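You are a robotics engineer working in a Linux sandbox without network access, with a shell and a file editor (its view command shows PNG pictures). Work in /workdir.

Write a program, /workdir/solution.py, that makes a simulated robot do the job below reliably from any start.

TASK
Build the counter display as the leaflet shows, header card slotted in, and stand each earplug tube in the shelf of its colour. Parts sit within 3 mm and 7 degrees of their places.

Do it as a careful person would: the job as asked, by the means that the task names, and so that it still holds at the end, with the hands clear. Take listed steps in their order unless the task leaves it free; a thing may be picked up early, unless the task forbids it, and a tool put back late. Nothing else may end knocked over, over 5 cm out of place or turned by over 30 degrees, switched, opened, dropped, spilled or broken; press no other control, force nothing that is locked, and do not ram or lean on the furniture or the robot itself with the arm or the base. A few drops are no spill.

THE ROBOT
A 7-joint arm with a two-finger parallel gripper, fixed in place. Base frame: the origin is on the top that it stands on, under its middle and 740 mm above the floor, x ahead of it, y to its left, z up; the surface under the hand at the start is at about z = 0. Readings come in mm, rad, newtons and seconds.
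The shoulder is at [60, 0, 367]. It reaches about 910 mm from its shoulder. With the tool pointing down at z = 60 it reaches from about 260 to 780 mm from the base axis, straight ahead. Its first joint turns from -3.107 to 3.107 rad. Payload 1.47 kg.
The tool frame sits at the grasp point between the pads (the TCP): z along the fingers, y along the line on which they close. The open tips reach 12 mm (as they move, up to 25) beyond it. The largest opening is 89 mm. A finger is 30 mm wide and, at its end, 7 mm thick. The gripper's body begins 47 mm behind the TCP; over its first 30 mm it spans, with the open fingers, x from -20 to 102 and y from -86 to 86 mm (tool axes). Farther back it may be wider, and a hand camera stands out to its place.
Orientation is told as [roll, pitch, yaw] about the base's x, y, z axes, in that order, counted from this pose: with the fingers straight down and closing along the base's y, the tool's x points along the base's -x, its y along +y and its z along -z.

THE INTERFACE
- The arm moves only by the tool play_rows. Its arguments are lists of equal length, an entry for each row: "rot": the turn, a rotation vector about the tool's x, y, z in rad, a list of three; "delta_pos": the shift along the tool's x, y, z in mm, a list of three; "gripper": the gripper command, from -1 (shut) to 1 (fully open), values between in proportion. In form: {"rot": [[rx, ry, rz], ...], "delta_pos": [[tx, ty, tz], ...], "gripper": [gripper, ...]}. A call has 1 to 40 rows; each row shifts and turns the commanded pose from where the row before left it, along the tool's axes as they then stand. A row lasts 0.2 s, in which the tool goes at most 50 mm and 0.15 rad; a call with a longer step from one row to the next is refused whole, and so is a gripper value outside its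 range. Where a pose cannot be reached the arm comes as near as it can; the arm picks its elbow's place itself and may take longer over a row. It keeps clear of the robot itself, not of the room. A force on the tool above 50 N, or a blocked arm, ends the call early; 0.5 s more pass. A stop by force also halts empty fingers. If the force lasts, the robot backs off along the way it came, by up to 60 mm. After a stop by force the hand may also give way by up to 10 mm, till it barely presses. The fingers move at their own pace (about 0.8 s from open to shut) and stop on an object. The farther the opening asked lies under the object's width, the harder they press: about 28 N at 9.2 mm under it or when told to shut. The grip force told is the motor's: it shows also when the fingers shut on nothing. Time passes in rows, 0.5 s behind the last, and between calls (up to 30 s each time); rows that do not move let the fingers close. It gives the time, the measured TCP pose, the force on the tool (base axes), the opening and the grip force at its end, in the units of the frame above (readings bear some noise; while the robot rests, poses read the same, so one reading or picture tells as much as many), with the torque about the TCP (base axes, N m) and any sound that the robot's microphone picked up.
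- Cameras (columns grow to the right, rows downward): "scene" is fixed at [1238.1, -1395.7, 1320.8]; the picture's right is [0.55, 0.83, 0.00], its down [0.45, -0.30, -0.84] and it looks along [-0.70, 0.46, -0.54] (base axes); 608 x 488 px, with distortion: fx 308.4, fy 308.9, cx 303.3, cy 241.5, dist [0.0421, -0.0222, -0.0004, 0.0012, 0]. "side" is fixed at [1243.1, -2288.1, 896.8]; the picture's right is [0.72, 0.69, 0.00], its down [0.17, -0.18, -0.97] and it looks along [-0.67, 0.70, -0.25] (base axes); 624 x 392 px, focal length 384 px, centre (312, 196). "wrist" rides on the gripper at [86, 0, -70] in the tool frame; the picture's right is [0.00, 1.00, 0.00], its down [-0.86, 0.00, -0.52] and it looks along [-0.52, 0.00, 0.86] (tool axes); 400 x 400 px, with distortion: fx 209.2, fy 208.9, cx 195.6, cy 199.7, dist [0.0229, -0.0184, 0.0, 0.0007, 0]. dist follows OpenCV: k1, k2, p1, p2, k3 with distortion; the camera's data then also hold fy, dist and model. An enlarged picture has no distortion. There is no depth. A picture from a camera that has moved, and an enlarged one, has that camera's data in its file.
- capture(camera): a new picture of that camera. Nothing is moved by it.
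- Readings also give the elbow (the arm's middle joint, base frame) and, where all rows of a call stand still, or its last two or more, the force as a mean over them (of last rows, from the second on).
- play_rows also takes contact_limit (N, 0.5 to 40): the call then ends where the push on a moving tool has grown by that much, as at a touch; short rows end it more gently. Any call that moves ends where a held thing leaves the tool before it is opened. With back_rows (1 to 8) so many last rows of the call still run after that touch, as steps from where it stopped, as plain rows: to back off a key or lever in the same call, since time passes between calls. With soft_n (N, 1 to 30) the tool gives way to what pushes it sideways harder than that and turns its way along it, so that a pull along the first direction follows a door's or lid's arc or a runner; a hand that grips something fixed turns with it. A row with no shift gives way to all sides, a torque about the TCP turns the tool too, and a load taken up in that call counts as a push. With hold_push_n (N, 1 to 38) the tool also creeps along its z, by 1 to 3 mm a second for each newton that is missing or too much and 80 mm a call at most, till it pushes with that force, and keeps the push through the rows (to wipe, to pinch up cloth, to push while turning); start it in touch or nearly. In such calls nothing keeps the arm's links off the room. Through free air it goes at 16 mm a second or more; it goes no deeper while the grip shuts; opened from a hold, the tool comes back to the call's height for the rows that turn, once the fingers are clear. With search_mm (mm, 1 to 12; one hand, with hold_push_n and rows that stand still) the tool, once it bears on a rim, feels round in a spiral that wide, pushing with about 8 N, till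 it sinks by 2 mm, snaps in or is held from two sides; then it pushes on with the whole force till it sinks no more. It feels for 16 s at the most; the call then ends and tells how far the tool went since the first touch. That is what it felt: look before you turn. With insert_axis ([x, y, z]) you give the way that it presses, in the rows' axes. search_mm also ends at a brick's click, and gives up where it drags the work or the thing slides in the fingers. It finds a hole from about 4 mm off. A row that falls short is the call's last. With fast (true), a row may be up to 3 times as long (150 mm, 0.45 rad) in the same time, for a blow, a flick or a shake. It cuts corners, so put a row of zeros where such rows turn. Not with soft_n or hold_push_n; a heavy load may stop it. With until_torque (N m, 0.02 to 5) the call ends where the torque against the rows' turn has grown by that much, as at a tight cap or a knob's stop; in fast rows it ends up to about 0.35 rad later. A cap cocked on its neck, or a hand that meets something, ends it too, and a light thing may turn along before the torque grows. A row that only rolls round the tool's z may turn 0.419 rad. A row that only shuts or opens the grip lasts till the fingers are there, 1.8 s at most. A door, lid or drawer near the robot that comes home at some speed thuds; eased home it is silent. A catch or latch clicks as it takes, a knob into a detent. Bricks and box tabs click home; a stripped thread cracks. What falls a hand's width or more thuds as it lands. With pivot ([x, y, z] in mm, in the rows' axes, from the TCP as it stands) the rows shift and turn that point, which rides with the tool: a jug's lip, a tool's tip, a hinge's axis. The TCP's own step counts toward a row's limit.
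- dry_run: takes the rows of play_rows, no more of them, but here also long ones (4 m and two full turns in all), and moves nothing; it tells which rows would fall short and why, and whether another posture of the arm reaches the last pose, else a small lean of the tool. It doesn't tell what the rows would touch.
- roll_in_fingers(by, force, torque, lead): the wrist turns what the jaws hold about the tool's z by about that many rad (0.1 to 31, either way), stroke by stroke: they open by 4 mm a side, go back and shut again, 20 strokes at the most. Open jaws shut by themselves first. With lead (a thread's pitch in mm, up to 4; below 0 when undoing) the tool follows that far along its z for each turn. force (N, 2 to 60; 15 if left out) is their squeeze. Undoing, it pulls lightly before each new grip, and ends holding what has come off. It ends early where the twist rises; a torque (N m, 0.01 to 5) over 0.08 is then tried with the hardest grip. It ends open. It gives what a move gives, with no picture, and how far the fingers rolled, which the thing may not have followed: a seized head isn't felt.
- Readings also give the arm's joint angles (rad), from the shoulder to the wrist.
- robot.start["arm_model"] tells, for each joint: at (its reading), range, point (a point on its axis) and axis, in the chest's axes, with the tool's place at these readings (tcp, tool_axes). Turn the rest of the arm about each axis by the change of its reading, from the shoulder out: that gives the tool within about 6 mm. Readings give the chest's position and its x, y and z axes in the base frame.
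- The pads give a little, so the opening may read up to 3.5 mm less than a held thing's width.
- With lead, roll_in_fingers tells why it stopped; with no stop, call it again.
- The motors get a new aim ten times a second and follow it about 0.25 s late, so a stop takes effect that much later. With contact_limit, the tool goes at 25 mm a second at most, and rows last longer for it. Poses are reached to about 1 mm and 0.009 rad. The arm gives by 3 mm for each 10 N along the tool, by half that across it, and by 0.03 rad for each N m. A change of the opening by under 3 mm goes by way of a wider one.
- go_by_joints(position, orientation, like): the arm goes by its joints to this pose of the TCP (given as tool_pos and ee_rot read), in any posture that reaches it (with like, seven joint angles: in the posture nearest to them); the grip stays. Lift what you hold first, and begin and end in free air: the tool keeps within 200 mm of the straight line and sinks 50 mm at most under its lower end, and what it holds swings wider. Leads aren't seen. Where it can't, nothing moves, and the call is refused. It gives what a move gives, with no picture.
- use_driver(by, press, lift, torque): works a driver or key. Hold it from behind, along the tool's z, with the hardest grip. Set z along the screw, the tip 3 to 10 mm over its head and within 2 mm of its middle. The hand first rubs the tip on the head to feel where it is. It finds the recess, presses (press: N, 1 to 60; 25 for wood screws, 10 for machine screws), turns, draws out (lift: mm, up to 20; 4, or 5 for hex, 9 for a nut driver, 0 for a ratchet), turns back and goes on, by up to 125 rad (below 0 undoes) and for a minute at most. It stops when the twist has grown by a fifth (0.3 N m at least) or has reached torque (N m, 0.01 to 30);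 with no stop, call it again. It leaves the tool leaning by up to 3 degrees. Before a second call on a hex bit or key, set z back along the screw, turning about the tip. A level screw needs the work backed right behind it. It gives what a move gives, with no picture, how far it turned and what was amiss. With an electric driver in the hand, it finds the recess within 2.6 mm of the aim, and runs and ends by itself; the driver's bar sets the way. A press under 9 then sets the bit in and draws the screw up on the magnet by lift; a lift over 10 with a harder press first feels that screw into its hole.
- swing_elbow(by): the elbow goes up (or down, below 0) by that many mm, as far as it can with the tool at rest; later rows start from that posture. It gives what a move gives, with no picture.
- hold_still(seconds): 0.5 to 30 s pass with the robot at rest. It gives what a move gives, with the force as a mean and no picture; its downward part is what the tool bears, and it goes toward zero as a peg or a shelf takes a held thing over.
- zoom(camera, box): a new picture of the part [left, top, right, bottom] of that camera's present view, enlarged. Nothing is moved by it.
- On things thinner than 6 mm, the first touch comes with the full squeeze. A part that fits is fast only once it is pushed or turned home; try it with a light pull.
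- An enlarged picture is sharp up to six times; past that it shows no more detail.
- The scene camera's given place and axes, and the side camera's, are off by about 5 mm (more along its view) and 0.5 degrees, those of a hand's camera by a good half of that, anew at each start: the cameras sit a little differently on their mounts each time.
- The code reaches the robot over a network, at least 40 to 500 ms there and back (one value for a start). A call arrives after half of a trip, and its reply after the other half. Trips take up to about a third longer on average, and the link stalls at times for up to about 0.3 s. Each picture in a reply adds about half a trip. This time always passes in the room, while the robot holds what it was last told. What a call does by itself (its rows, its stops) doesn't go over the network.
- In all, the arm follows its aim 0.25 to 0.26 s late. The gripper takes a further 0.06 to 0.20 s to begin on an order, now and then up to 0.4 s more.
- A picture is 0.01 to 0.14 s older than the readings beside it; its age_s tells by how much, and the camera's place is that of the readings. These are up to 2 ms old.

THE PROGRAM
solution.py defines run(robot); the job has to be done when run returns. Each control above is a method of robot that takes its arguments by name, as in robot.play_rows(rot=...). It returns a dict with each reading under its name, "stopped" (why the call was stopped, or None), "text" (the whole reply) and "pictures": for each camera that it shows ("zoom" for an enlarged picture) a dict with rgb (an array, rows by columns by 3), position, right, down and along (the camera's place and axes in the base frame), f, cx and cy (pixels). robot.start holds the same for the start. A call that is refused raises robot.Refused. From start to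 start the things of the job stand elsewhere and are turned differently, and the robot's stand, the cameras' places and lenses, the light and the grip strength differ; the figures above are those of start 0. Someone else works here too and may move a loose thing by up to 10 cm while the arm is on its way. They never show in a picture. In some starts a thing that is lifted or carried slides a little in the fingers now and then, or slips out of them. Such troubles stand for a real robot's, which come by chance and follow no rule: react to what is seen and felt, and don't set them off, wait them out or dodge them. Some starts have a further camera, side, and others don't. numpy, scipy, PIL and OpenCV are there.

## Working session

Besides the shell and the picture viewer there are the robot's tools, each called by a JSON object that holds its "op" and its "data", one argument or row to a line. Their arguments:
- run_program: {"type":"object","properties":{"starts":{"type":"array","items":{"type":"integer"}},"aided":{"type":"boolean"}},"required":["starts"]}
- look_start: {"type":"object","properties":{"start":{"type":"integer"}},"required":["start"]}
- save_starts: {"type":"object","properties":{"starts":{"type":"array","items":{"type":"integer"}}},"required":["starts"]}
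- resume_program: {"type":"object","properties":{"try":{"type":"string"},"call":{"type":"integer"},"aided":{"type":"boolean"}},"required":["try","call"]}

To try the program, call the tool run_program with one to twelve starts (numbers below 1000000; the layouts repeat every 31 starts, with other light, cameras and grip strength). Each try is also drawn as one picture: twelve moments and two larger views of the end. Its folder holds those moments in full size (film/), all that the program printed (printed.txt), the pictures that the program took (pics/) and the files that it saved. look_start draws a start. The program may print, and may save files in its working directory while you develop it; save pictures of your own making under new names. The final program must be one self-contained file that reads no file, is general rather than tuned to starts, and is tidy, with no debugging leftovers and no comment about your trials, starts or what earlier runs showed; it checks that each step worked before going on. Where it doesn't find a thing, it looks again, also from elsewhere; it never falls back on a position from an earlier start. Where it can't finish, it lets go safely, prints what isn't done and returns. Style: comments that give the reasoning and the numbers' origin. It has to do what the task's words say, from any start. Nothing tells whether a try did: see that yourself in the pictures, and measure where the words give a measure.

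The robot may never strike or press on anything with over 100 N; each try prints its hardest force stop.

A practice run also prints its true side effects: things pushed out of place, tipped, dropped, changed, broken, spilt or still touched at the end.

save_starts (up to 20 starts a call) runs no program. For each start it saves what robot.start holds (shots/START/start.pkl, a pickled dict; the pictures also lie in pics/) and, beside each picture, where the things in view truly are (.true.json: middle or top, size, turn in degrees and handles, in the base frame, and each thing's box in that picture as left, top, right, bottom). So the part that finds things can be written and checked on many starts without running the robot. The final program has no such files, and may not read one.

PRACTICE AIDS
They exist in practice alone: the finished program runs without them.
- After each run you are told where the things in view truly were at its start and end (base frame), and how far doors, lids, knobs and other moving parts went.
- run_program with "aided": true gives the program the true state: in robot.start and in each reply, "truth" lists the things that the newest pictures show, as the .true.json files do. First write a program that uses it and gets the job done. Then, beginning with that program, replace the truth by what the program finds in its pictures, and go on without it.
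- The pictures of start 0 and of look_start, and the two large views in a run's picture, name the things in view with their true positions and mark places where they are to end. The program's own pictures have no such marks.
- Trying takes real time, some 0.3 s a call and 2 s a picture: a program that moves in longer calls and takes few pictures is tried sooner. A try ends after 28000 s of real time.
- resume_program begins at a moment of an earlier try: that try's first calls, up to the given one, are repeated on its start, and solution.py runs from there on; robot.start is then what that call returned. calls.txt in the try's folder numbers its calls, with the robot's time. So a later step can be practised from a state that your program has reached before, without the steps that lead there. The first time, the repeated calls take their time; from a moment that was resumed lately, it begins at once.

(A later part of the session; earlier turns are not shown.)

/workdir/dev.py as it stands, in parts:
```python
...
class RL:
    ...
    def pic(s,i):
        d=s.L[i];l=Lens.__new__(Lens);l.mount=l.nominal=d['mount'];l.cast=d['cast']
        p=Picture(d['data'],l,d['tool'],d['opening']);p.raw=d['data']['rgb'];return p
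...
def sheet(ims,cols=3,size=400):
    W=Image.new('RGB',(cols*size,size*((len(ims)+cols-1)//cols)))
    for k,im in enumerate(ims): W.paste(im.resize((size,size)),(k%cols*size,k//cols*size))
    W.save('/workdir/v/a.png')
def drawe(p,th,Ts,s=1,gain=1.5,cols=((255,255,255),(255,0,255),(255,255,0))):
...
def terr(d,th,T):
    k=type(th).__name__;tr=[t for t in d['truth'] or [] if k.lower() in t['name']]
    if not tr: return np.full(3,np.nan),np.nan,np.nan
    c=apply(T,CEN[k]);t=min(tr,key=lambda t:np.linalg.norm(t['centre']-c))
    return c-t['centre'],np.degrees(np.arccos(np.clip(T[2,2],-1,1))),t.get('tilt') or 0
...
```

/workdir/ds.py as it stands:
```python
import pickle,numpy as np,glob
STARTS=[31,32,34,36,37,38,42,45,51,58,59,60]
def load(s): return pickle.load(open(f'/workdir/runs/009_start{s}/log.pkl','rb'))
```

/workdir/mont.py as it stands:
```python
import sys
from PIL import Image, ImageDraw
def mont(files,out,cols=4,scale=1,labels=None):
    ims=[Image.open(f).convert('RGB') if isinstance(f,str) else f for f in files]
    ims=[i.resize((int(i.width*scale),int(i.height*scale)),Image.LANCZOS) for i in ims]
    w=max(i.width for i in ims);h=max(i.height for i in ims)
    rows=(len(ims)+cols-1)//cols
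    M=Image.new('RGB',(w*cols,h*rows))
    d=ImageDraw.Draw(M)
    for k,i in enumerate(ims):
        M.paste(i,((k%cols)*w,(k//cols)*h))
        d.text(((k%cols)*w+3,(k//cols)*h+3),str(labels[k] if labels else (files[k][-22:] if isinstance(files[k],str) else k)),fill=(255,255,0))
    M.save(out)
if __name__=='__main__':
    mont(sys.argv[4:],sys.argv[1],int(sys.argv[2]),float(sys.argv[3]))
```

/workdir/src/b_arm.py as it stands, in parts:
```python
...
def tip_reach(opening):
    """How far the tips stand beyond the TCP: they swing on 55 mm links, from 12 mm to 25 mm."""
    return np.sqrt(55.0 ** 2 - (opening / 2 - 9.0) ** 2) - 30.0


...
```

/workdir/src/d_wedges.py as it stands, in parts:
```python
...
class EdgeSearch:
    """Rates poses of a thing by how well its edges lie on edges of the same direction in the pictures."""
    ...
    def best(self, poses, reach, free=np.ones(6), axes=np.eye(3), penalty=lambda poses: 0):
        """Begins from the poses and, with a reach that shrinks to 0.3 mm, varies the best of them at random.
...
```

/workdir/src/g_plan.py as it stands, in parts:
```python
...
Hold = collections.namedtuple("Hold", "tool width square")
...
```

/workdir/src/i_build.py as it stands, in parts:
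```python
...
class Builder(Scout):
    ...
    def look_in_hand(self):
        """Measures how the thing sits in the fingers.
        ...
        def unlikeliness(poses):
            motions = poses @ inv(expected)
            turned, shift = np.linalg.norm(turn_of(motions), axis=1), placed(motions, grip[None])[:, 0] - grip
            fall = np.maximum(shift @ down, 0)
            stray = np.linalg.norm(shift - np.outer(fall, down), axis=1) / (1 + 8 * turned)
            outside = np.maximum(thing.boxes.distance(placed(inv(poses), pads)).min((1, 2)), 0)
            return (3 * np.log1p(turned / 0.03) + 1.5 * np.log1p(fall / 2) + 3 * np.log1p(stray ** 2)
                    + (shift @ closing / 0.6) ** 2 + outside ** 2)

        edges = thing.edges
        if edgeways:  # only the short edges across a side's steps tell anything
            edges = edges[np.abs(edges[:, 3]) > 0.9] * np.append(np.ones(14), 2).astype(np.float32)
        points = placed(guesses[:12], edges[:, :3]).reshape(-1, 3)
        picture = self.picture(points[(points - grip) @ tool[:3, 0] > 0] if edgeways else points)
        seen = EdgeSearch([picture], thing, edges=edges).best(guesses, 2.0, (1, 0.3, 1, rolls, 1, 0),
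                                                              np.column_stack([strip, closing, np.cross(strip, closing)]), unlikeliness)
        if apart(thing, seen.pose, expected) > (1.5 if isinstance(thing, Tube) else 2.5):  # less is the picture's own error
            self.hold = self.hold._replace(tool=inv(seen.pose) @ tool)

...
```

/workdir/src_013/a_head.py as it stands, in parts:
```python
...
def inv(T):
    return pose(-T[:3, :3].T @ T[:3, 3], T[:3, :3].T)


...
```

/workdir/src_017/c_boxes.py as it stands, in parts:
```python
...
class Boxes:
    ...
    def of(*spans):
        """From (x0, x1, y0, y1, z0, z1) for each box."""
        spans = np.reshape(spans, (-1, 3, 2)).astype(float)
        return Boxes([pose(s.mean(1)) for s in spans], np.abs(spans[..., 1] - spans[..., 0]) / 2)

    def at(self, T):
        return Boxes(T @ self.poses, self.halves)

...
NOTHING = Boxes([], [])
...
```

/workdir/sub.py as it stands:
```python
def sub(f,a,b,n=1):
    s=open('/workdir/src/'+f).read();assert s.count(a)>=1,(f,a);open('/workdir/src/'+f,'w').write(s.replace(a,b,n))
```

```bash
cd /workdir && cat src/z_dev.py dev.py lg.sh summ.py
```

```text
# ---- development only ----
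import pickle, time, traceback
SABOTAGE = []; MODE = ''
_run = run
def run(robot):
    rr = np.random.default_rng(int(robot.start['pictures']['wrist']['rgb'].sum()))
    if MODE == 'plates': SABOTAGE[:] = [(Side, rr.integers(2)), (Shelf, rr.integers(3)), (Card, 0)]
    log = open('log.txt', 'w'); PICS = []; state = {'stack': [], 'n': 0}
    np.set_printoptions(precision=1, suppress=True, linewidth=200)
    def say(*a):
        b = state.get('b')
        print(f"{b.arm.reply['t']:6.0f}" if b else '', *a, file=log, flush=True)
    def B(T):
        w = state['b'].world
        if T is None: return None
        L = inv(w.board) @ T
        return f"{L[:3,3]} tilt{np.degrees(np.arccos(np.clip(abs(L[2,2]),0,1))):.0f}{'v' if L[2,2]<0 else ''} yaw{np.degrees(np.arctan2(L[1,0],L[0,0])):.0f}"
    class R:
        start = robot.start; Refused = robot.Refused
        def __getattr__(s, n):
            def f(**k):
                try: r = getattr(robot, n)(**k)
                except robot.Refused as e: say('   REFUSED', n, str(e)[:20], np.round(state['b'].arm.joints, 2).tolist(), np.round(k.get('like', 0), 2).tolist(), np.round(state['b'].arm.tool[:3,3]), np.round(k.get('position', 0))); raise
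                state['n'] += 1
                if r.get('t', 0) > 3000: raise RuntimeError('too long')
                if n == 'zoom': state['zoom'] = r
                if 'hold_push_n' in k: say('    push', str(r['stopped'])[17:50], 'z', round(r['tool_pos'][2] - state['z'], 1), 'F', r['force'])
                elif (r.get('stopped') and 'as was asked' not in r['stopped']) or 'sound' in r['text']:
                    say('   ', n, {x: y for x, y in k.items() if x in ('contact_limit',)}, str(r.get('stopped'))[:110], r.get('sound', ''), 'op', r.get('opening'), 'F', r.get('force'))
                if 'tool_pos' in r: state['z'] = r['tool_pos'][2]
                return r
            return f
    def truth_of(T, th):
        kind = type(th).__name__
        tr = [t for t in state['zoom'].get('truth') or [] if kind.lower() in t['name']]
        if not tr or T is None: return ''
        c = apply(T, {'Tube': (0, 0, 3.5), 'Side': (0, 0, 65), 'Card': (0, 0, 40), 'Shelf': (0, 0, 0)}[kind])
        t = min(tr, key=lambda t: np.linalg.norm(t['centre'] - c))
        return f"[err {(c - t['centre']) @ state['b'].world.board[:3,:3]} tilt {np.degrees(np.arccos(np.clip(T[2,2],-1,1))):.0f}/{t.get('tilt')}]"
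    def wrap(cls, name, after=None, before=None):
        old = getattr(cls, name)
        def new(self, *a, **k):
            if isinstance(self, Scout): state['b'] = self
            x = before(self, *a, **k) if before else None
            state['stack'].append(name)
            try: r = old(self, *a, **k)
            finally: state['stack'].pop()
            if after: after(self, r, x, *a, **k)
            return r
        setattr(cls, name, new)
    def pic(s, p, x, *a, **k):
        z = state['zoom']; w = s.world; state['fit'] = None
        PICS.append(dict(tag='/'.join(state['stack']), data=z['pictures']['zoom'], tool=p.tool, opening=s.arm.opening, truth=z.get('truth'), t=s.arm.reply['t'], n=state['n'],
                         held=s.held and (w.parts + w.tubes).index(s.held), hold=s.held and s.hold.tool, mount=s.lens.mount, cast=s.lens.cast,
                         world=w and (w.board, w.plinth, w.leaflet, [(type(t).__name__, t.colour, t.pose, t.placed) for t in w.parts + w.tubes])))
    wrap(Scout, 'picture', pic)
    wrap(EdgeSearch, 'best', lambda s, r, *a, **k: state.update(fit=r))
    g = globals(); oldplausible = g['plausible']
    def plausible2(search, seen):
        r = oldplausible(search, seen); state['fit'] = seen; thing = search.thing
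        if not r or thing.colour not in COLOURS: say('  plausible', thing, r, fs(), f'{seen.score:.0f} col {coloured_share(search.pictures, thing, seen.pose, search.hiding):.2f}', B(seen.pose))
        return r
    g['plausible'] = plausible2
    def fs(): f = state.get('fit'); return f"#{len(PICS)-1} " + (f"{f.share:.2f}/{f.sought:.0f}" if f else '')
    for n in ('get_bearings', 'survey'): wrap(Scout, n)
    wrap(Builder, 'inspect'); wrap(Builder, 'put')
    wrap(Scout, 'look_closely', lambda s, r, x, t: say('  close', t, fs(), B(t.pose), truth_of(t.pose, t)))
    wrap(Scout, 'locate', lambda s, r, x, p: say('LOCATE', len(p), '; '.join(f"{t} {B(t.pose)}" for t in s.world.shelves + s.world.tubes if not t.placed)))
    def picked(s, r, x, thing, *a):
        say('  picked', s.arm.opening if s.held else 'NO')
        if s.held and SABOTAGE and isinstance(thing, SABOTAGE[0][0]):
            if SABOTAGE[0][1] > 0: SABOTAGE[0] = (SABOTAGE[0][0], SABOTAGE[0][1] - 1); return
            SABOTAGE.pop(0); rng = np.random.default_rng(int(abs(s.world.board[0, 3]) * 1000)); a = s.arm
            spin = s.hold.width > 20
            a.move(shifted(a.aim, rng.uniform(0, 25) * EZ + rng.normal(0, 8, 3) * [1, 1, 0]) @ pose(axes=turn(rng.normal(0, 1, 3) * [.25 + .3 * spin, .1, .15])))
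            a.holding = None; a.grip = 1.0; a.play([a.aim], rest=5); a.move(raised(a.aim, 60)); say('  SABOTAGE')
            raise Dropped('sabotage')
    def early(s, *a):
        if MODE == 'plates' and s.world.card.placed: raise RuntimeError('CARD DONE')
    wrap(Builder, 'pick', None, early)
    wrap(Builder, 'pick', picked,
         lambda s, t, gr, aside: say('PICK', t, B(t.pose), 'tool', B(gr.frame @ gr.approach), f"cost {gr.cost:.1f} open {gr.opening:.0f}", 'askew' * (not gr.hold.square), 'aside' * aside, 'call', state['n']))
    wrap(Builder, 'look_again', lambda s, r, x, t, f: say('  again', fs(), (r - f)[:3, 3], truth_of(r, t)))
    def inhand(s, r, x):
        T = s.arm.tool @ inv(s.hold.tool); E = s.arm.tool @ inv(x)
        say('  inhand', fs(), 'used', (T - E)[:3, 3] @ s.arm.tool[:3, :3], f"{np.degrees(gap(T,E)[1]):.1f}", 'op', s.arm.opening, truth_of(T, s.held))
    wrap(Builder, 'look_in_hand', inhand, lambda s: s.hold.tool)
    wrap(Builder, 'choose_place', lambda s, r, x, **k: say('PUT', s.held, 'final' if r.final else 'spot', B(r.pose), 'tool', B(r.pose @ s.hold.tool), 'MISS%d' % s.misses if s.misses else ''))
    wrap(Builder, 'press_home', lambda s, r, x, tool: say(f'  home {x:.1f}', (s.arm.tool - tool)[:3, 3] @ s.world.board[:3, :3]), lambda s, tool: s.arm.tool[2, 3] - tool[2, 3])
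    wrap(Builder, 'sits', lambda s, r, x, t: say('  sits', t, r, fs(), f"{apart(t, state['fit'].pose, t.pose):.1f}", truth_of(t.pose, t), 'plinth', B(s.world.plinth)[:16]))
    oldlocate = Scout.locate
    def locked(s, p):
        import fcntl, os
        while True:
            for k in range(3):
                fd = os.open(f'/tmp/locate{k}.lock', os.O_CREAT | os.O_RDWR, 0o666)
                try: fcntl.flock(fd, fcntl.LOCK_EX | (fcntl.LOCK_NB if k < 2 else 0)); break
                except OSError: os.close(fd)
            break
        state['fd'] = fd
        try: return oldlocate(s, p)
        finally: unlock()
    def unlock():
        import os
        if state.get('fd') is not None: os.close(state.pop('fd'))
    Scout.locate = locked
    oldprint = print
    def pr(*a, **k):
        if 'file' in k: return oldprint(*a, **k)
        say('!!!!', *a)
        if not a[0].startswith('Trying'): oldprint(*a)
    g['print'] = pr
    t0 = time.process_time()
    try: _run(R())
    except Exception: traceback.print_exc(file=log); oldprint('CRASH', traceback.format_exc()[-80:])
    say('cpu', round(time.process_time() - t0), 'calls', state['n'], 'pics', len(PICS))
    pickle.dump(PICS, open('pics.pkl', 'wb')); log.close()
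import os;os.environ["OPENBLAS_NUM_THREADS"]="1"
import glob,pickle,numpy as np,sys,time
from PIL import Image
from mont import mont
from ds import *
for _f in sorted(glob.glob('/workdir/src/[a-s]_*.py')): exec(compile(open(_f).read(),_f,'exec'))
np.set_printoptions(precision=2,suppress=True,linewidth=170)
def toolof(r): return pose(r["tool_pos"], Rotation.from_euler("xyz", r["ee_rot"]).as_matrix() @ TOOL_DOWN)
def pics(s):
    LOG,TR,B,st=load(s);lens=Lens(st['pictures']['wrist'],toolof(st))
    P=[Picture(l[2],lens,toolof(l[1]),l[1]['opening']) for l in LOG]
    for p,l in zip(P,LOG): p.tag=l[0];p.raw=l[2]['rgb']
    lens.balance(P[:3])
    return P,TR,B,lens
def classes(p):
    o=np.repeat(p.rgb.mean(2,keepdims=True),3,2)*0.6
    for n,c in (('wood',(200,160,60)),('red',(255,0,0)),('green',(0,255,0)),('blue',(40,80,255))):
        m=p.feature(n)[...,None];o=o*(1-m)+m*np.array(c)
    return o
def draw(p,shapes=(),T=np.eye(4),s=2,gain=1.4,img=None,col=(255,255,255),cover=None):
    im=np.clip((p.rgb if img is None else img)*gain,0,255).astype(np.uint8)
    if cover is not None: im[p.depths(cover)<300]//=2
    im=cv2.resize(im,None,fx=s,fy=s,interpolation=cv2.INTER_CUBIC)
    for f,c in shapes:
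        pts,n=p.outline(apply(T,c),1.0)
        for u in (p.project(pts)[0]+.5)*s-.5:
            u=np.round(u).astype(int)
            if (u>=0).all() and (u<400*s).all(): im[u[1],u[0]]=col
    return Image.fromarray(im)

def bc(*s): return Boxes.of(s).corners()[0]
def dims(sets,feature,span,reach=1.5):
    """sets: list of (pictures,T,hiding); refine the six faces of a box"""
    span=np.array(span,float)
    for it,rc in enumerate((reach*2,reach,reach)):
        A=[];b=[]
        for P,T,hid in sets:
            for p in P:
                if not hasattr(p,'cov'): p.cov=p.depths(hid)
                pts,out=p.outline(apply(T,bc(*span)),1.0)
                if not len(pts): continue
                px,d=p.project(pts);ok=p.read(p.cov,px,0)>d-4
                if not ok.any(): continue
                pts,out,px,d=pts[ok],out[ok],px[ok],d[ok]
                f=p.edges(feature,px,out,max(2,rc*p.f/d.mean()))
                pl=unit(np.column_stack([out,-((out*(px-p.centre)).sum(1)+f)/p.f]));loc=apply(inv(p.camera),pts)
                own=pl@p.camera[:3,:3].T@T[:3,:3];l=apply(inv(T),pts)
                J=np.stack([own[:,k//2]*(np.abs(l[:,k//2]-span[k])<1e-4) for k in range(6)],1)
                g=np.isfinite(f);w=1/np.hypot(.5*d/p.f,.15)
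                A.append((J*w[:,None])[g]);b.append(((pl*loc).sum(1)*w)[g])
        A=np.concatenate(A);b=np.concatenate(b);x=np.zeros(6)
        for _ in range(8):
            w=1/(1+((b+A@x)/1.5)**2)**2
            x=-np.linalg.solve(A.T*w@A+np.eye(6)*3,A.T@(w*b))
        span+=x
    return span,np.median(np.abs(b+A@x)),len(b)
def orth(p,T,O,U,V,ur,vr,s=4,grid=10,gain=1.3):
    import ortho as o
    C=inv(T)@p.camera
    return o.ortho(dict(position=C[:3,3],right=C[:3,0],down=C[:3,1],along=C[:3,2],f=p.f,cx=p.centre[0]+.5,cy=p.centre[1]+.5,rgb=p.raw),O,U,V,ur,vr,s,grid,gain)
class RL:
    def __init__(s,run):
        s.L=pickle.load(open(glob.glob(f'/workdir/runs/{run}*/pics.pkl')[0],'rb'))
    def pic(s,i):
        d=s.L[i];l=Lens.__new__(Lens);l.mount=l.nominal=d['mount'];l.cast=d['cast']
        p=Picture(d['data'],l,d['tool'],d['opening']);p.raw=d['data']['rgb'];return p
    def world(s,i):
        b,pl,lf,th=s.L[i]['world'];w=World(KIN,b);w.follow(lf,[t[1] for t in th[2:5]]);w.plinth=pl
        for t,x in zip(w.parts+w.tubes,th): t.pose,t.placed=x[2],x[3]
        return w
    def held(s,i):
        w=s.world(i);d=s.L[i];return (w.parts+w.tubes)[d['held']],d['tool']@inv(d['hold'])
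def sheet(ims,cols=3,size=400):
    W=Image.new('RGB',(cols*size,size*((len(ims)+cols-1)//cols)))
    for k,im in enumerate(ims): W.paste(im.resize((size,size)),(k%cols*size,k//cols*size))
    W.save('/workdir/v/a.png')
def drawe(p,th,Ts,s=1,gain=1.5,cols=((255,255,255),(255,0,255),(255,255,0))):
    im=np.clip(p.rgb*gain,0,255).astype(np.uint8);im=cv2.resize(im,None,fx=s,fy=s,interpolation=cv2.INTER_CUBIC)
    for T,col in zip(Ts,cols):
        e=th.edges;eye=apply(inv(T),p.camera[:3,3])
        f=sum(((eye-e[:,:3])*n).sum(1)>0 for n in (e[:,6:9],e[:,9:12]));e=e[(f>=e[:,12])&(f<=e[:,13])]
        for k in (-.25,.25):
          for u in (p.project(apply(T,e[:,:3]+k*e[:,3:6]*e[:,14:]))[0]+.5)*s-.5:
            u=np.round(u).astype(int)
            if (u>=0).all() and (u<400*s).all(): im[u[1],u[0]]=col
    return Image.fromarray(im)
CEN={'Tube': (0, 0, 3.5), 'Side': (0, 0, 65), 'Card': (0, 0, 40), 'Shelf': (0, 0, 0)}
def terr(d,th,T):
    k=type(th).__name__;tr=[t for t in d['truth'] or [] if k.lower() in t['name']]
    if not tr: return np.full(3,np.nan),np.nan,np.nan
    c=apply(T,CEN[k]);t=min(tr,key=lambda t:np.linalg.norm(t['centre']-c))
    return c-t['centre'],np.degrees(np.arccos(np.clip(T[2,2],-1,1))),t.get('tilt') or 0
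def runs(n): return sorted(d.split('/')[-2] for d in glob.glob(f'/workdir/runs/{n}*/pics.pkl'))
KIN=Kinematics(pickle.load(open('/workdir/shots/0/start.pkl','rb')))
def why(w,th):
    solids=w.solids(th);frames=th.alike(th.pose)
    for H in HOLDS[type(th)]:
        tools=(frames[:,None]@H.tools).reshape(-1,4,4)
        lean=np.arccos(np.clip(-tools[:,2,2],-1,1));tools=tools[lean<1.05];lean=lean[lean<1.05]
        if not len(tools): continue
        wd=H.width;op=min(89,H.span+8)
        room=np.min([hand_boxes(g).clearance(raised(P,2),solids+ROBOT_BOXES.grown(10),8) for P,g in ((tools,wd),(tools,op),(backed(tools,25),op),(backed(tools),op),(raised(tools,LIFT),wd))],0)
        h=np.min([hand_boxes(g).clearance(tools,w.floor+solids,3) for g in (wd,op)],0)
        ok=np.all([w.kinematics.inverse(P)[1] for P in (tools,backed(tools),raised(tools,LIFT))],0)
        good=(room>1.5)&(h>-.5)&ok
        print('  w',wd,'room %.1f'%room.max(),((room>1.5)&(h>-.5)).sum(),good.sum(),np.unique(lean[good].round(2)),end=';')
    print()
#!/bin/bash
# lg.sh RUN START T0 T1 [width]
cut -c1-${5:-170} /workdir/runs/$1_start$2/log.txt | sed 's/  */ /g; s/tilt0 //g; s/\[ /[/g' | awk -v a=$3 -v b=$4 '$1>=a && $1<=b'
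import sys,glob,re
# summ.py RUN : one block of anomalies per start
for d in sorted(glob.glob(f'/workdir/runs/{sys.argv[1]}*')):
    try: L=open(d+'/log.txt').read().split('\n')
    except Exception: print(d,'no log');continue
    s=int(d.split('start')[1]);o=[];n=lambda k:sum(k in l for l in L)
    for l in L:
        l=re.sub(' +',' ',l.strip())
        if '!!!!' in l: o.append(l.replace('!!!! ','').replace('Trying again: ','').replace('the ','').replace('The display is built and filled.','DONE')[:60])
        elif 'left the tool' not in l and 'REFUSED' not in l and ('Error' in l or 'play_rows' in l or 'go_by' in l): o.append(l[:130])
    print(f'{s} (L{s%31}) ref{n("REFUSED")} miss{n("MISS")} surv{n("LOCATE")} spot{n(" spot ")}',' | '.join(o),L[-2:][0].strip()[-28:])
```

```bash
cd /workdir && ./lg.sh 021 143 0 420 200 | head -60; ./lg.sh 021 125 0 100 220; ./lg.sh 021 144 0 100 220
```

```text
 36 REFUSED go_by_joints it found no way ther [-1.85, -0.6, -0.07, 2.72, 0.44, 1.22, -2.1] [-1.36, -0.89, 0.0, 2.81, 0.2, 1.52, -2.58] [64. -262. 289.] [139. -143. 295.]
 77 plausible wood side True #14 0.26/1835 332 col 1.00 [-168.9 -0.1 9.8] tilt1 yaw-0
 77 plausible wood side True #14 0.26/1848 332 col 0.99 [-168.9 0. 10.2] yaw-0
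 77 plausible wood side True #14 0.24/1012 164 col 0.99 [-250.3 1.2 11.3] tilt1 yaw1
 77 plausible wood side False #14 0.01/1572 -108 col 0.98 [98.8 -9.4 14.8] tilt6 yaw4
 77 plausible wood side False #14 0.00/1660 -125 col 0.98 [-73.2 21.7 5.2] tilt13 yaw1
 77 plausible wood side True #14 0.26/1841 330 col 1.00 [-169.6 -0.2 10.1] yaw1
 77 plausible wood side False #14 0.13/4095 189 col 0.81 [-224.5 26.8 94.3] tilt79v yaw-106
 77 plausible wood side False #14 0.22/1841 254 col 0.00 [-391.8 -29.1 7.8] tilt87v yaw-35
 77 plausible wood side True #14 0.25/978 165 col 0.99 [-251.4 -0.2 8.9] yaw-0
 77 plausible wood side False #14 0.19/193 21 col 0.50 [-177.8 -3.5 14.1] tilt12 yaw5
 77 plausible wood side True #14 0.25/992 172 col 0.99 [-250.7 1. 10.6] tilt1 yaw1
 77 plausible wood side False #14 -0.00/1327 -109 col 1.00 [71.4 -0.8 14.1] tilt13 yaw1
 77 plausible wood side False #14 0.02/2146 -134 col 0.98 [-93.5 8.8 9.6] tilt4 yaw-4
 77 plausible wood side True #14 0.25/986 172 col 0.98 [-249.6 0.8 10.9] tilt1 yaw-1
 77 plausible wood side False #14 0.23/2097 322 col 0.41 [-298. -6.5 82.3] tilt78v yaw92
 77 plausible wood side False #14 0.23/1871 283 col 0.00 [-395.7 -30.2 3.1] tilt85 yaw88
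 77 plausible header card True #14 0.30/1706 367 col 0.59 [-210.4 111.7 10.4] tilt1 yaw-0
 77 plausible header card True #14 0.30/1663 369 col 0.59 [-208.4 111.5 11.1] tilt1 yaw-0
 77 plausible header card False #14 0.10/2869 60 col 0.03 [3. 67.3 96.1] tilt4 yaw-1
 77 plausible header card True #14 0.30/1692 367 col 0.60 [-210.3 111.7 10.5] tilt1 yaw-0
 77 plausible header card True #14 0.29/1694 364 col 0.59 [-210.3 111.6 10.7] tilt1 yaw0
 77 plausible header card False #14 0.35/956 254 col 0.10 [-223.6 -172. 16.6] tilt82 yaw0
 127 plausible wood side True #17 0.39/1503 472 col 1.00 [-169.7 -0.1 9.4] yaw-0
 127 close wood side #17 0.39/1503 [-169.7 -0.1 9.4] yaw-0 [err [-0.2 -0. -1.6] tilt 0/0]
 149 plausible wood side True #20 0.41/1497 495 col 1.00 [-249.8 0. 9.5] yaw-0
 149 close wood side #20 0.41/1497 [-249.8 0. 9.5] yaw-0 [err [-0.1 0. -1.5] tilt 0/0]
 167 plausible header card True #23 0.31/1396 319 col 0.96 [-210.3 112.3 11. ] yaw-0
 167 close header card #23 0.31/1396 [-210.3 112.3 11. ] yaw-0 [err [-0.5 0.1 -0. ] tilt 0/0]
 167 LOCATE 11 red shelf [225.6 30.5 18.5] yaw-180; green shelf [285.7 81.5 18.5] yaw177; blue shelf [353.7 -170.3 7.5] yaw9; blue tube [257. -109.6 34.5] yaw-157
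 167 PICK wood side [-169.7 -0.1 9.4] yaw-0 tool [-170. 17.2 89.9] tilt0v yaw-90 cost 0.5 open 18 call 95
 183 picked 4.6
 183 PUT wood side final [75.1 0.3 16.1] yaw0 tool [75.1 16.5 97.1] tilt0v yaw-90 
 197 inhand #24 0.46/185 used [0. 0. 0.] 0.0 op 4.6 [err [0.1 -0.1 -1.4] tilt 0/0]
 202 home -2.1 [-0.7 -0.7 -2.1]
 213 sits wood side True #26 0.32/706 1.4 [err [-0.6 0.3 0.1] tilt 0/0] plinth [-0.5 0.3 0.1]
 213 PICK wood side [-249.8 0. 9.5] yaw-0 tool [-250. 17.3 90. ] tilt0v yaw-90 cost 0.6 open 18 call 121
 235 picked 4.8
 235 PUT wood side final [-75.5 0.2 16.1] yaw0 tool [-75.5 19.1 97.2] tilt0v yaw-90 
 250 inhand #27 0.41/210 used [-75.8 -0.5 -9.6] 74.9 op 4.8 [err [0. 13.4 -40.1] tilt 75/0]
 250 PUT wood side spot [126.1 151.5 73.7] tilt75 yaw30 tool [154.1 102. 145.3] tilt0v yaw-60 
 257 inhand #28 0.31/240 used [27.9 0.5 10.8] 14.3 op 4.7 [err [4.6 -8.1 -35.9] tilt 60/1]
 257 PUT wood side spot [150. 81.4 67.6] tilt61 yaw-180 tool [150. 110.4 149.9] tilt0v yaw90 
 264 inhand #29 0.31/235 used [3.7 0.2 29.6] 2.3 op 4.7 [err [0.5 11.7 -63. ] tilt 58/0]
 264 PUT wood side spot [162.6 88.1 66.3] tilt58 yaw-150 tool [149.9 109.9 178.2] tilt0v yaw120 
 270 inhand #30 0.37/225 used [-7.3 -0.1 12.4] 3.6 op 4.7 [err [-2.8 5.5 -79.3] tilt 62/0]
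 270 PUT wood side spot [150. 79.6 68.3] tilt62 yaw-180 tool [149.9 112.2 192.6] tilt0v yaw90 
 275 inhand #31 0.28/240 used [49.7 -0.7 1. ] 23.9 op 4.7 [err [-0.7 38.1 -60.1] tilt 38/0]
 275 PUT wood side final [-75.5 0.2 16.1] yaw0 tool [-76.2 90.7 104.5] tilt38v yaw-90 
 289 inhand #32 0.22/240 used [0. 0. 0.] 0.0 op 4.7 [err [1.1 -67.1 -23.9] tilt 0/38]
 293 push z -0.6 F [1.3, 0.3, 10.3]
 296 home 18.0 [0.1 2. 17.4]
 299 PUT wood side final [-75.5 0.2 16.1] yaw0 tool [-76.2 90.7 104.5] tilt38v yaw-90 MISS1
 301 inhand #34 0.33/240 used [-47.7 0.4 7.6] 18.6 op 4.9 [err [-0.1 -54.7 -62.7] tilt 19/39]
 301 PUT wood side spot [161.4 90.3 65.2] tilt57 yaw-150 tool [146.3 116.9 198.1] tilt0v yaw120 MISS1
 316 inhand #35 0.30/240 used [0. 0. 0.] 0.0 op 4.9 [err [-2.1 3.3 -82.7] tilt 57/1]
 346 REFUSED go_by_joints it found no way ther [-1.84, -0.61, -0.07, 2.74, 0.44, 1.2, -2.1] [-1.36, -0.89, 0.0, 2.83, 0.2, 1.5, -2.58] [66. -259. 281.] [139. -142. 288.]
 362 plausible wood side False #43 0.03/1686 -82 col 0.99 [143.6 89.8 63.4] tilt55 yaw-149
 362 plausible wood side False #43 0.08/1133 -3 col 0.17 [-162.3 1.8 18.2] tilt13 yaw1
 362 plausible wood side False #43 0.08/725 -1 col 0.10 [-242.2 12.1 17.4] tilt1 yaw2
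 4 REFUSED go_by_joints it found no way ther [-1.09, -0.87, 0.78, 2.22, 0.53, 1.41, 1.75] [-0.52, -0.91, 0.53, 2.39, 0.37, 1.23, 1.15] [425. 4. 439.] [392. 65. 455.]
 4 !!!! Stopped: a move by the joints was refused: it found no way there; nothing moved.
 4 !!!! Not in place: everything
 4 cpu 0 calls 3 pics 0
 2 REFUSED go_by_joints it found no way ther [-1.69, -0.87, 1.06, 2.04, 0.73, 1.61, 2.34] [-1.09, -0.89, 0.8, 2.22, 0.55, 1.42, 1.76] [458. -60. 400.] [425. 13. 438.]
 2 !!!! Stopped: a move by the joints was refused: it found no way there; nothing moved.
 2 !!!! Not in place: everything
 2 cpu 0 calls 2 pics 0
```

```bash
cd /workdir && cat slips.py
```

```text
import glob,re,sys
for f in sorted(sum((glob.glob(f'runs/{n}*/log.txt') for n in sys.argv[1:]),[])):
    L=[re.sub(' +',' ',l.strip()).replace('[ ','[') for l in open(f)];pick=None
    for i,l in enumerate(L):
        if 'PICK' in l: pick=i
        if 'slipped' in l or 'did not get' in l:
            op=[x for x in L[pick:i] if 'picked' in x];inh=[x.split('used')[1][:22] for x in L[pick:i] if 'inhand' in x]
            print(f[14:].split('/')[0],L[pick][:125].replace('PICK ',''),'|',op,inh,l[:4],'NOHOLD'*('did not' in l))
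Run014 lessons: programs run on THIS machine (4GB, 2 cores) -> keep RSS small; inv by transpose blew up (scale) -> np.linalg.inv; lost placed card -> hand hit it (need ghosts); side in-hand false solution (use all edges + pads must overlap)
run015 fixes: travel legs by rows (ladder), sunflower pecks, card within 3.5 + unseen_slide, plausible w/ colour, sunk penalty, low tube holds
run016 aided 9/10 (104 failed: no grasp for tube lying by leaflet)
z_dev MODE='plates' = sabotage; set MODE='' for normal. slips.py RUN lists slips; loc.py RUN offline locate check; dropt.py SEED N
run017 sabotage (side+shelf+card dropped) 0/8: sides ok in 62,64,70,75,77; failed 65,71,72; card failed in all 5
```

```bash
cd /workdir && cat > t.py <<'E'
from dev import *
R=RL('021_start143')
ims=[]
for i in (24,27,28):
    p=R.pic(i);th,T=R.held(i)
    ims.append(drawe(p,th,[],2))
for i in (24,27,28):
    p=R.pic(i);th,T=R.held(i)
    T2=R.L[i]['tool']@inv(R.L[i+1]['hold']) if R.L[i+1]['hold'] is not None else T
    ims.append(drawe(p,th,[T,T2],2))
sheet(ims,3,500)
import re
n=0
for f in sorted(glob.glob('runs/0[12]*/log.txt')):
    held=None
    for l in open(f):
        if 'PICK' in l: held=l.split()[3]
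        if 'inhand' in l and held=='side':
            n+=1
            if not re.search(r'used \[ ?-?0\. +-?0\. +-?0\.\]',l) and f>'runs/015': print(f[5:18],re.sub(' +',' ',l.strip())[:130])
print(n)
E
python3 t.py
```

```text
016_start104/ 170 inhand #24 0.45/186 used [-0.3 -0.6 12.8] 0.6 op 4.8 [err [ 0.3 -0.5 -0.9] tilt 0/0]
016_start104/ 221 inhand #28 0.48/165 used [-1.5 -0.2 3.2] 0.5 op 4.5 [err [ 0.8 0.1 -1. ] tilt 0/0]
016_start107/ 148 inhand #21 0.48/175 used [-2. -0.1 4.9] 2.0 op 4.8 [err [0.7 0. 0.6] tilt 2/1]
016_start112/ 140 inhand #15 0.39/185 used [ 2.4 -0.8 29.1] 1.3 op 4.9 [err [-0.3 0.5 -0.7] tilt 1/3]
016_start112/ 145 inhand #16 0.47/175 used [-4.2 -0.8 -1.7] 5.3 op 4.9 [err [ 0.4 -1.2 1.1] tilt 5/4]
016_start121/ 213 inhand #24 0.36/205 used [-71.2 -0. 14.6] 59.9 op 4.7 [err [ 0.5 13.6 -46.7] tilt 60/0]
016_start121/ 227 inhand #25 0.32/200 used [-13. 0.7 -10. ] 11.4 op 4.7 [err [ 11. -17. -48.9] tilt 72/0]
016_start121/ 236 inhand #26 0.44/175 used [122.2 -0.2 22.1] 73.0 op 4.7 [err [ 18.9 -33.3 -26.1] tilt 2/0]
016_start121/ 244 inhand #27 0.37/235 used [-1.9 -0.3 -0.6] 2.0 op 4.7 [err [ -0.2 -38. -27.4] tilt 2/2]
016_start121/ 256 inhand #29 0.47/175 used [-2.1 -0.1 1. ] 0.7 op 4.7 [err [ 0.1 -1.2 -0.8] tilt 1/0]
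016_start63/l 140 inhand #15 0.39/175 used [-0.3 -1. -1.9] 1.9 op 5.1 [err [ 0.7 -1.8 1.4] tilt 2/0]
016_start67/l 210 inhand #21 0.37/190 used [ 1.7 -1.3 2. ] 0.6 op 4.7 [err [ 1. -1.2 -1.6] tilt 1/0]
016_start80/l 230 inhand #24 0.33/175 used [-0.3 0.2 -0.1] 1.3 op 4.7 [err [ 0.2 -1.3 0.3] tilt 1/0]
016_start82/l 176 inhand #18 0.51/180 used [-2.2 0.4 14.4] 2.1 op 4.7 [err [-0.1 -0.1 -0.5] tilt 2/3]
017_start64/l 838 inhand #112 0.33/512 used [ 1.4 1.2 -1.8] 0.8 op 42.6 [err [-0.2 0.4 1.3] tilt 1/0]
017_start75/l 312 inhand #33 0.45/289 used [-0.4 0.5 0.1] 3.6 op 62.1 [err [0.7 0.8 0.3] tilt 90/92]
017_start77/l 491 inhand #63 0.48/180 used [ 0.8 -0.6 0.5] 1.5 op 4.9 [err [ 0.4 0.9 -0.7] tilt 2/0]
018_start64/l 226 inhand #27 0.49/609 used [-1.4 -0.3 0.4] 1.9 op 42.8 [err [-0.8 -0.4 0.1] tilt 2/0]
018_start75/l 493 inhand #57 0.47/623 used [ 0.8 1.9 -0.4] 0.8 op 42.9 [err [ 2.5 -1.9 -0.7] tilt 1/0]
018_start77/l 263 inhand #31 0.34/190 used [-2.9 0.1 -1.6] 3.5 op 4.8 [err [-0.1 -1.6 1.2] tilt 3/2]
021_start130/ 250 inhand #30 0.35/205 used [-0.3 -0.4 -0.9] 1.1 op 5.1 [err [ 0.8 -1. 1.6] tilt 1/0]
021_start131/ 197 inhand #24 0.25/175 used [ 3.6 -0.5 1.9] 2.5 op 4.7 [err [ 0.6 -1.4 -2. ] tilt 3/0]
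021_start131/ 210 inhand #26 0.41/180 used [-3.8 0.2 -1.5] 3.0 op 4.9 [err [ 1.1 -0.1 -0.6] tilt 3/3]
021_start138/ 221 inhand #27 0.34/190 used [-1.8 0.4 -0.6] 0.9 op 4.5 [err [-0.5 0.6 -0.9] tilt 1/0]
021_start138/ 260 inhand #30 0.31/185 used [ 1. -0.8 20.7] 0.9 op 5.0 [err [-0. -0.6 0.1] tilt 1/0]
021_start143/ 250 inhand #27 0.41/210 used [-75.8 -0.5 -9.6] 74.9 op 4.8 [err [ 0. 13.4 -40.1] tilt 75/0]
021_start143/ 257 inhand #28 0.31/240 used [27.9 0.5 10.8] 14.3 op 4.7 [err [ 4.6 -8.1 -35.9] tilt 60/1]
021_start143/ 264 inhand #29 0.31/235 used [ 3.7 0.2 29.6] 2.3 op 4.7 [err [ 0.5 11.7 -63. ] tilt 58/0]
021_start143/ 270 inhand #30 0.37/225 used [-7.3 -0.1 12.4] 3.6 op 4.7 [err [ -2.8 5.5 -79.3] tilt 62/0]
021_start143/ 275 inhand #31 0.28/240 used [49.7 -0.7 1. ] 23.9 op 4.7 [err [ -0.7 38.1 -60.1] tilt 38/0]
021_start143/ 301 inhand #34 0.33/240 used [-47.7 0.4 7.6] 18.6 op 4.9 [err [ -0.1 -54.7 -62.7] tilt 19/39]
88
```

View /workdir/v/a.png

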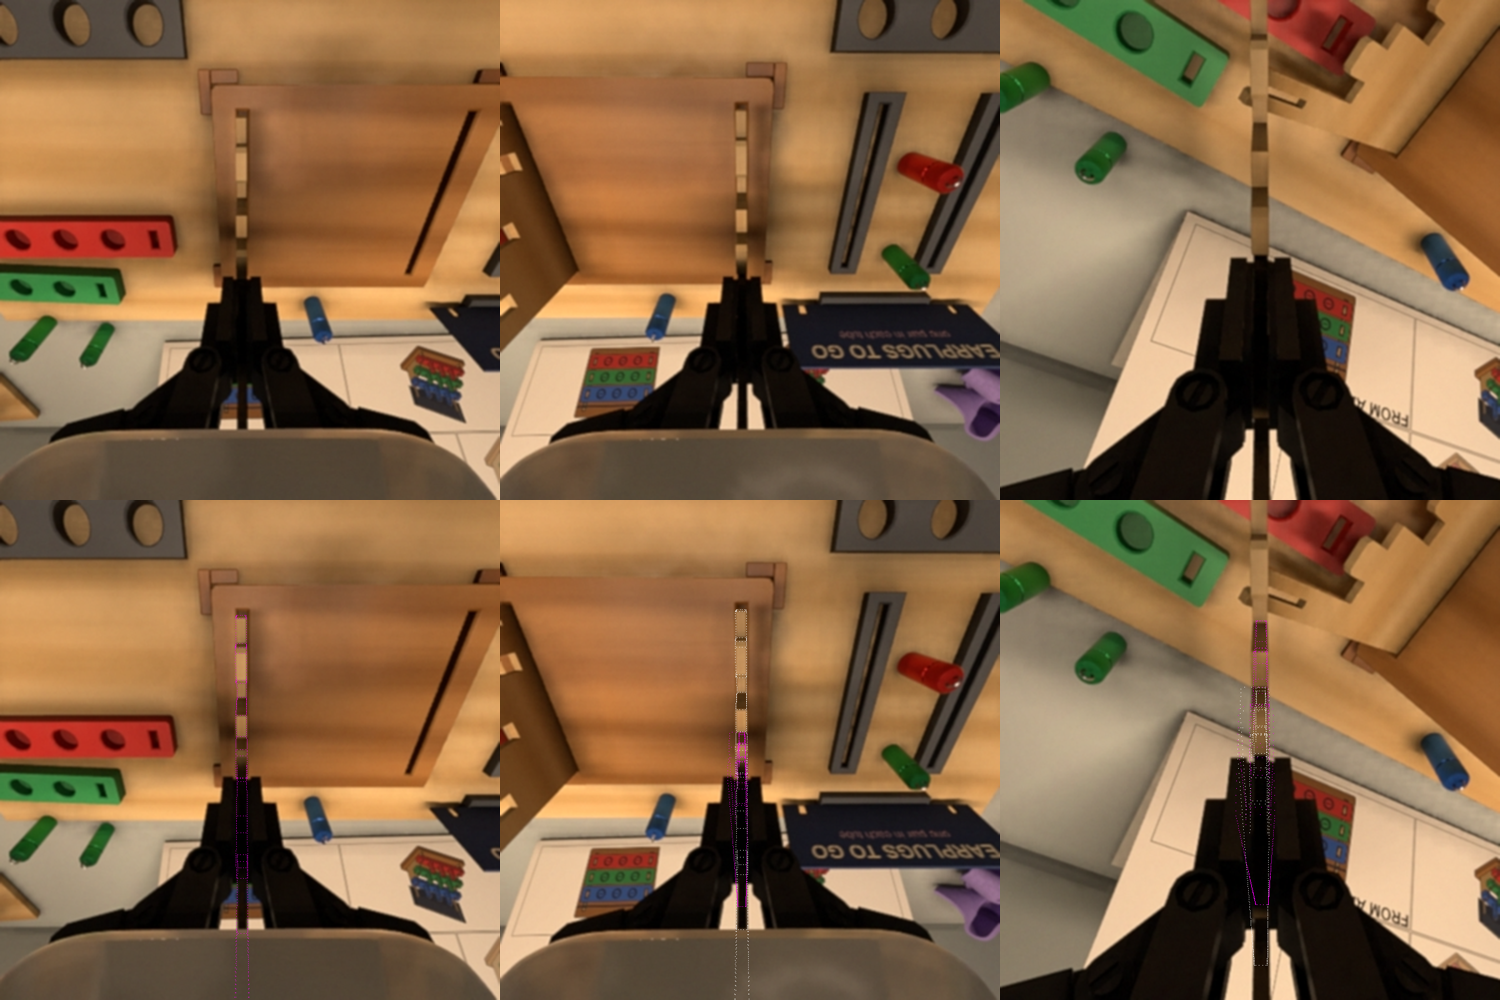

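```bash
cd /workdir && cp -r src src_021 && cat > t.py <<'E'
from sub import sub
sub('i_build.py','''            return (3 * np.log1p(turned / 0.03) + 1.5 * np.log1p(fall / 2) + 3 * np.log1p(stray ** 2)
                    + (shift @ closing / 0.6) ** 2 + outside ** 2)

        edges = thing.edges
        if edgeways:  # only the short edges across a side's steps tell anything
            edges = edges[np.abs(edges[:, 3]) > 0.9] * np.append(np.ones(14), 2).astype(np.float32)
''','''            # A side that is held edgeways hangs straight under the pads already, and so can't swing far.
            return (3 * np.log1p(turned / 0.03) + edgeways * (turned / 0.12) ** 2 + 1.5 * np.log1p(fall / 2)
                    + 3 * np.log1p(stray ** 2) + (shift @ closing / 0.6) ** 2 + outside ** 2)

        edges, dark = thing.edges, NOTHING
        if edgeways:  # only the short edges across a side's steps tell anything, and none between the fingers
            edges = edges[np.abs(edges[:, 3]) > 0.9] * np.append(np.ones(14), 2).astype(np.float32)
            dark = Boxes.of((-15, 15, -5, 5, -70, tip_reach(5))).at(tool)
''')
sub('i_build.py','''        seen = EdgeSearch([picture], thing, edges=edges).best(guesses, 2.0, (1, 0.3, 1, rolls, 1, 0),
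                                                              np.column_stack([strip, closing, np.cross(strip, closing)]), unlikeliness)
''','''        axes = np.column_stack([strip, closing, np.cross(strip, closing)])
        seen = EdgeSearch([picture], thing, dark, edges).best(guesses, 2.0, (1, 0.3, 1, rolls, 1, 0), axes, unlikeliness)
''')
E
python3 t.py; cat > inhand.py <<'E'
from dev import *
import types
kind=sys.argv[1];E=[]
for run in sum((runs(n) for n in sys.argv[2:]),[]):
    R=RL(run);prev=-9
    for i,d in enumerate(R.L):
        if d['held'] is None or d['tag']!='put/look_in_hand/picture' or not d['truth']: continue
        th,T=R.held(i)
        if type(th).__name__!=kind: continue
        e0=terr(d,th,T)
        if abs(e0[1]-e0[2])>25 and kind=='Side': continue
        op=d['opening'];width={'Side':5 if op<8 else round(op+.5),'Tube':18,'Shelf':34 if op>25 else 15}[kind]
        s=types.SimpleNamespace(held=th,hold=Hold(d['hold'],width,True),arm=types.SimpleNamespace(tool=d['tool'],opening=op),world=types.SimpleNamespace(card=None),picture=lambda a:R.pic(i))
        Builder.look_in_hand(s)
        T2=d['tool']@inv(s.hold.tool);e=terr(d,th,T2);E.append(np.linalg.norm(e[0]))
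        if np.linalg.norm(e[0])>2.2 or np.linalg.norm(e0[0])>3 or abs(e[1]-e[2])>2.5: print(run,i,'before',e0[0],round(e0[1]),'after',e[0],round(e[1],1),e[2],flush=True)
print(len(E),np.percentile(E,[50,90,100]))
E
time python3 inhand.py Side 016 017 018 021
```

```text
Traceback (most recent call last):
  File "/workdir/inhand.py", line 17, in <module>
    print(len(E),np.percentile(E,[50,90,100]))
                 ~~~~~~~~~~~~~^^^^^^^^^^^^^^^
IndexError: index -1 is out of bounds for axis 0 with size 0

real	0m3.258s
user	0m1.139s
sys	0m1.503s
```

```bash
cd /workdir && python3 -c "
from dev import *
R=RL('021_start143');print(R.L[27]['tag'])"; sed -i "s|d\['tag'\]!='put/look_in_hand/picture'|'look_in_hand' not in d['tag']|" inhand.py; time python3 inhand.py Side 016 017 018 021
```

```text
put/look_in_hand
016_start104 24 before [-0.06  0.33 11.88] 0 after [ 0.17 -0.06 -1.62] 0.9 0
016_start107 21 before [ 0.65 -0.2   5.61] 0 after [ 0.18 -0.53  0.96] 1.9 1
016_start112 15 before [ 1.39  1.11 28.37] 0 after [-0.63  0.29  1.05] 0.1 3
016_start112 16 before [ 0.63  0.37 -0.4 ] 0 after [ 0.85 -0.75 -2.3 ] 1.6 4
016_start121 27 before [-26.93 -26.33 -28.02] 0 after [-26.93 -26.33 -28.02] 0.2 2
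016_start121 29 before [-1.76 -1.69  0.18] 0 after [-1.76 -1.69  0.18] 0.2 0
016_start82 18 before [ 0.05 -0.34 13.92] 0 after [-0.11 -0.4  -0.28] 2.3 3
017_start70 36 before [-0.26 -0.35 -2.64] 0 after [-0.26 -0.35 -2.64] 0.2 0
021_start131 26 before [ 0.61 -1.16 -2.13] 0 after [ 1.16 -0.39 -1.85] 2.2 3
021_start138 30 before [-0.97  0.08 20.86] 0 after [-0.56  0.21 -0.27] 0.3 0
79 [ 0.84  1.75 46.94]
real	0m55.536s
user	0m52.854s
sys	0m2.542s
```

```bash
cd /workdir && python3 - <<'E'
import pickle,glob,numpy as np
np.set_printoptions(precision=2,suppress=True,linewidth=170)
for f in sorted(glob.glob('shots/*/start.pkl'),key=lambda f:int(f.split('/')[1])):
    s=pickle.load(open(f,'rb'));q=np.array(s['joint angles'])
    if abs(q[2])>.4: print(f.split('/')[1],q,s['tool_pos'],s['ee_rot'])
print(len(glob.glob('shots/*/start.pkl')))
E
```

```text
4 [-0.99 -0.25  0.48  2.19  0.12  1.18  2.57] [424.3, -184.6, 357.4] [0.0, 0.0, 0.0]
6 [-1.85 -0.9   1.18  2.19  0.82  1.45  2.15] [445.0, -128.2, 328.5] [0.0, 0.0, 0.002]
7 [-1.74 -0.94  1.23  2.25  0.89  1.41  2.24] [456.7, -76.9, 300.5] [0.0, 0.0, 0.002]
8 [-1.71 -0.93  1.23  2.25  0.87  1.41  2.27] [458.2, -67.5, 302.2] [0.0, 0.0, 0.002]
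10 [ 1.03  0.83 -1.6   2.05  0.87  1.28  2.22] [516.0, -138.7, 268.8] [0.0, 0.0, 0.002]
11 [ 1.55 -0.51 -1.24  2.34 -0.56  1.06 -2.49] [454.9, 85.2, 271.8] [0.0, 0.0, 0.0]
13 [ 1.73 -0.52 -1.21  2.21 -0.53  1.18 -2.36] [453.4, 147.2, 315.4] [0.0, 0.0, -0.002]
14 [-1.02  0.62  1.47  2.09 -0.71  1.1  -2.34] [516.8, 135.2, 252.1] [0.0, 0.0, 0.0]
15 [ 1.56 -0.78 -1.13  2.17 -0.7   1.41 -2.44] [460.4, 46.5, 348.5] [0.0, 0.0, -0.002]
16 [ 1.73 -0.77 -1.57  2.09 -0.84  1.21 -2.6 ] [529.4, -31.1, 257.0] [0.0, -0.002, -0.002]
18 [-1.6   0.86  1.93  2.27 -0.81  1.35 -2.43] [459.4, 21.2, 303.3] [0.0, 0.0, -0.002]
19 [-1.87 -0.88  1.2   2.21  0.81  1.41  2.13] [442.0, -137.4, 321.5] [0.0, 0.0, 0.002]
21 [ 1.48  1.08 -2.01  2.15  0.93  1.62  2.33] [462.9, -15.8, 342.2] [0.0, 0.0, 0.002]
23 [ 1.51 -0.77 -1.08  2.31 -0.68  1.33 -2.36] [430.7, 74.6, 323.8] [0.0, 0.0, -0.002]
26 [-1.65 -0.89  1.13  2.15  0.79  1.5   2.35] [460.1, -51.6, 351.8] [0.0, 0.0, 0.002]
31
```

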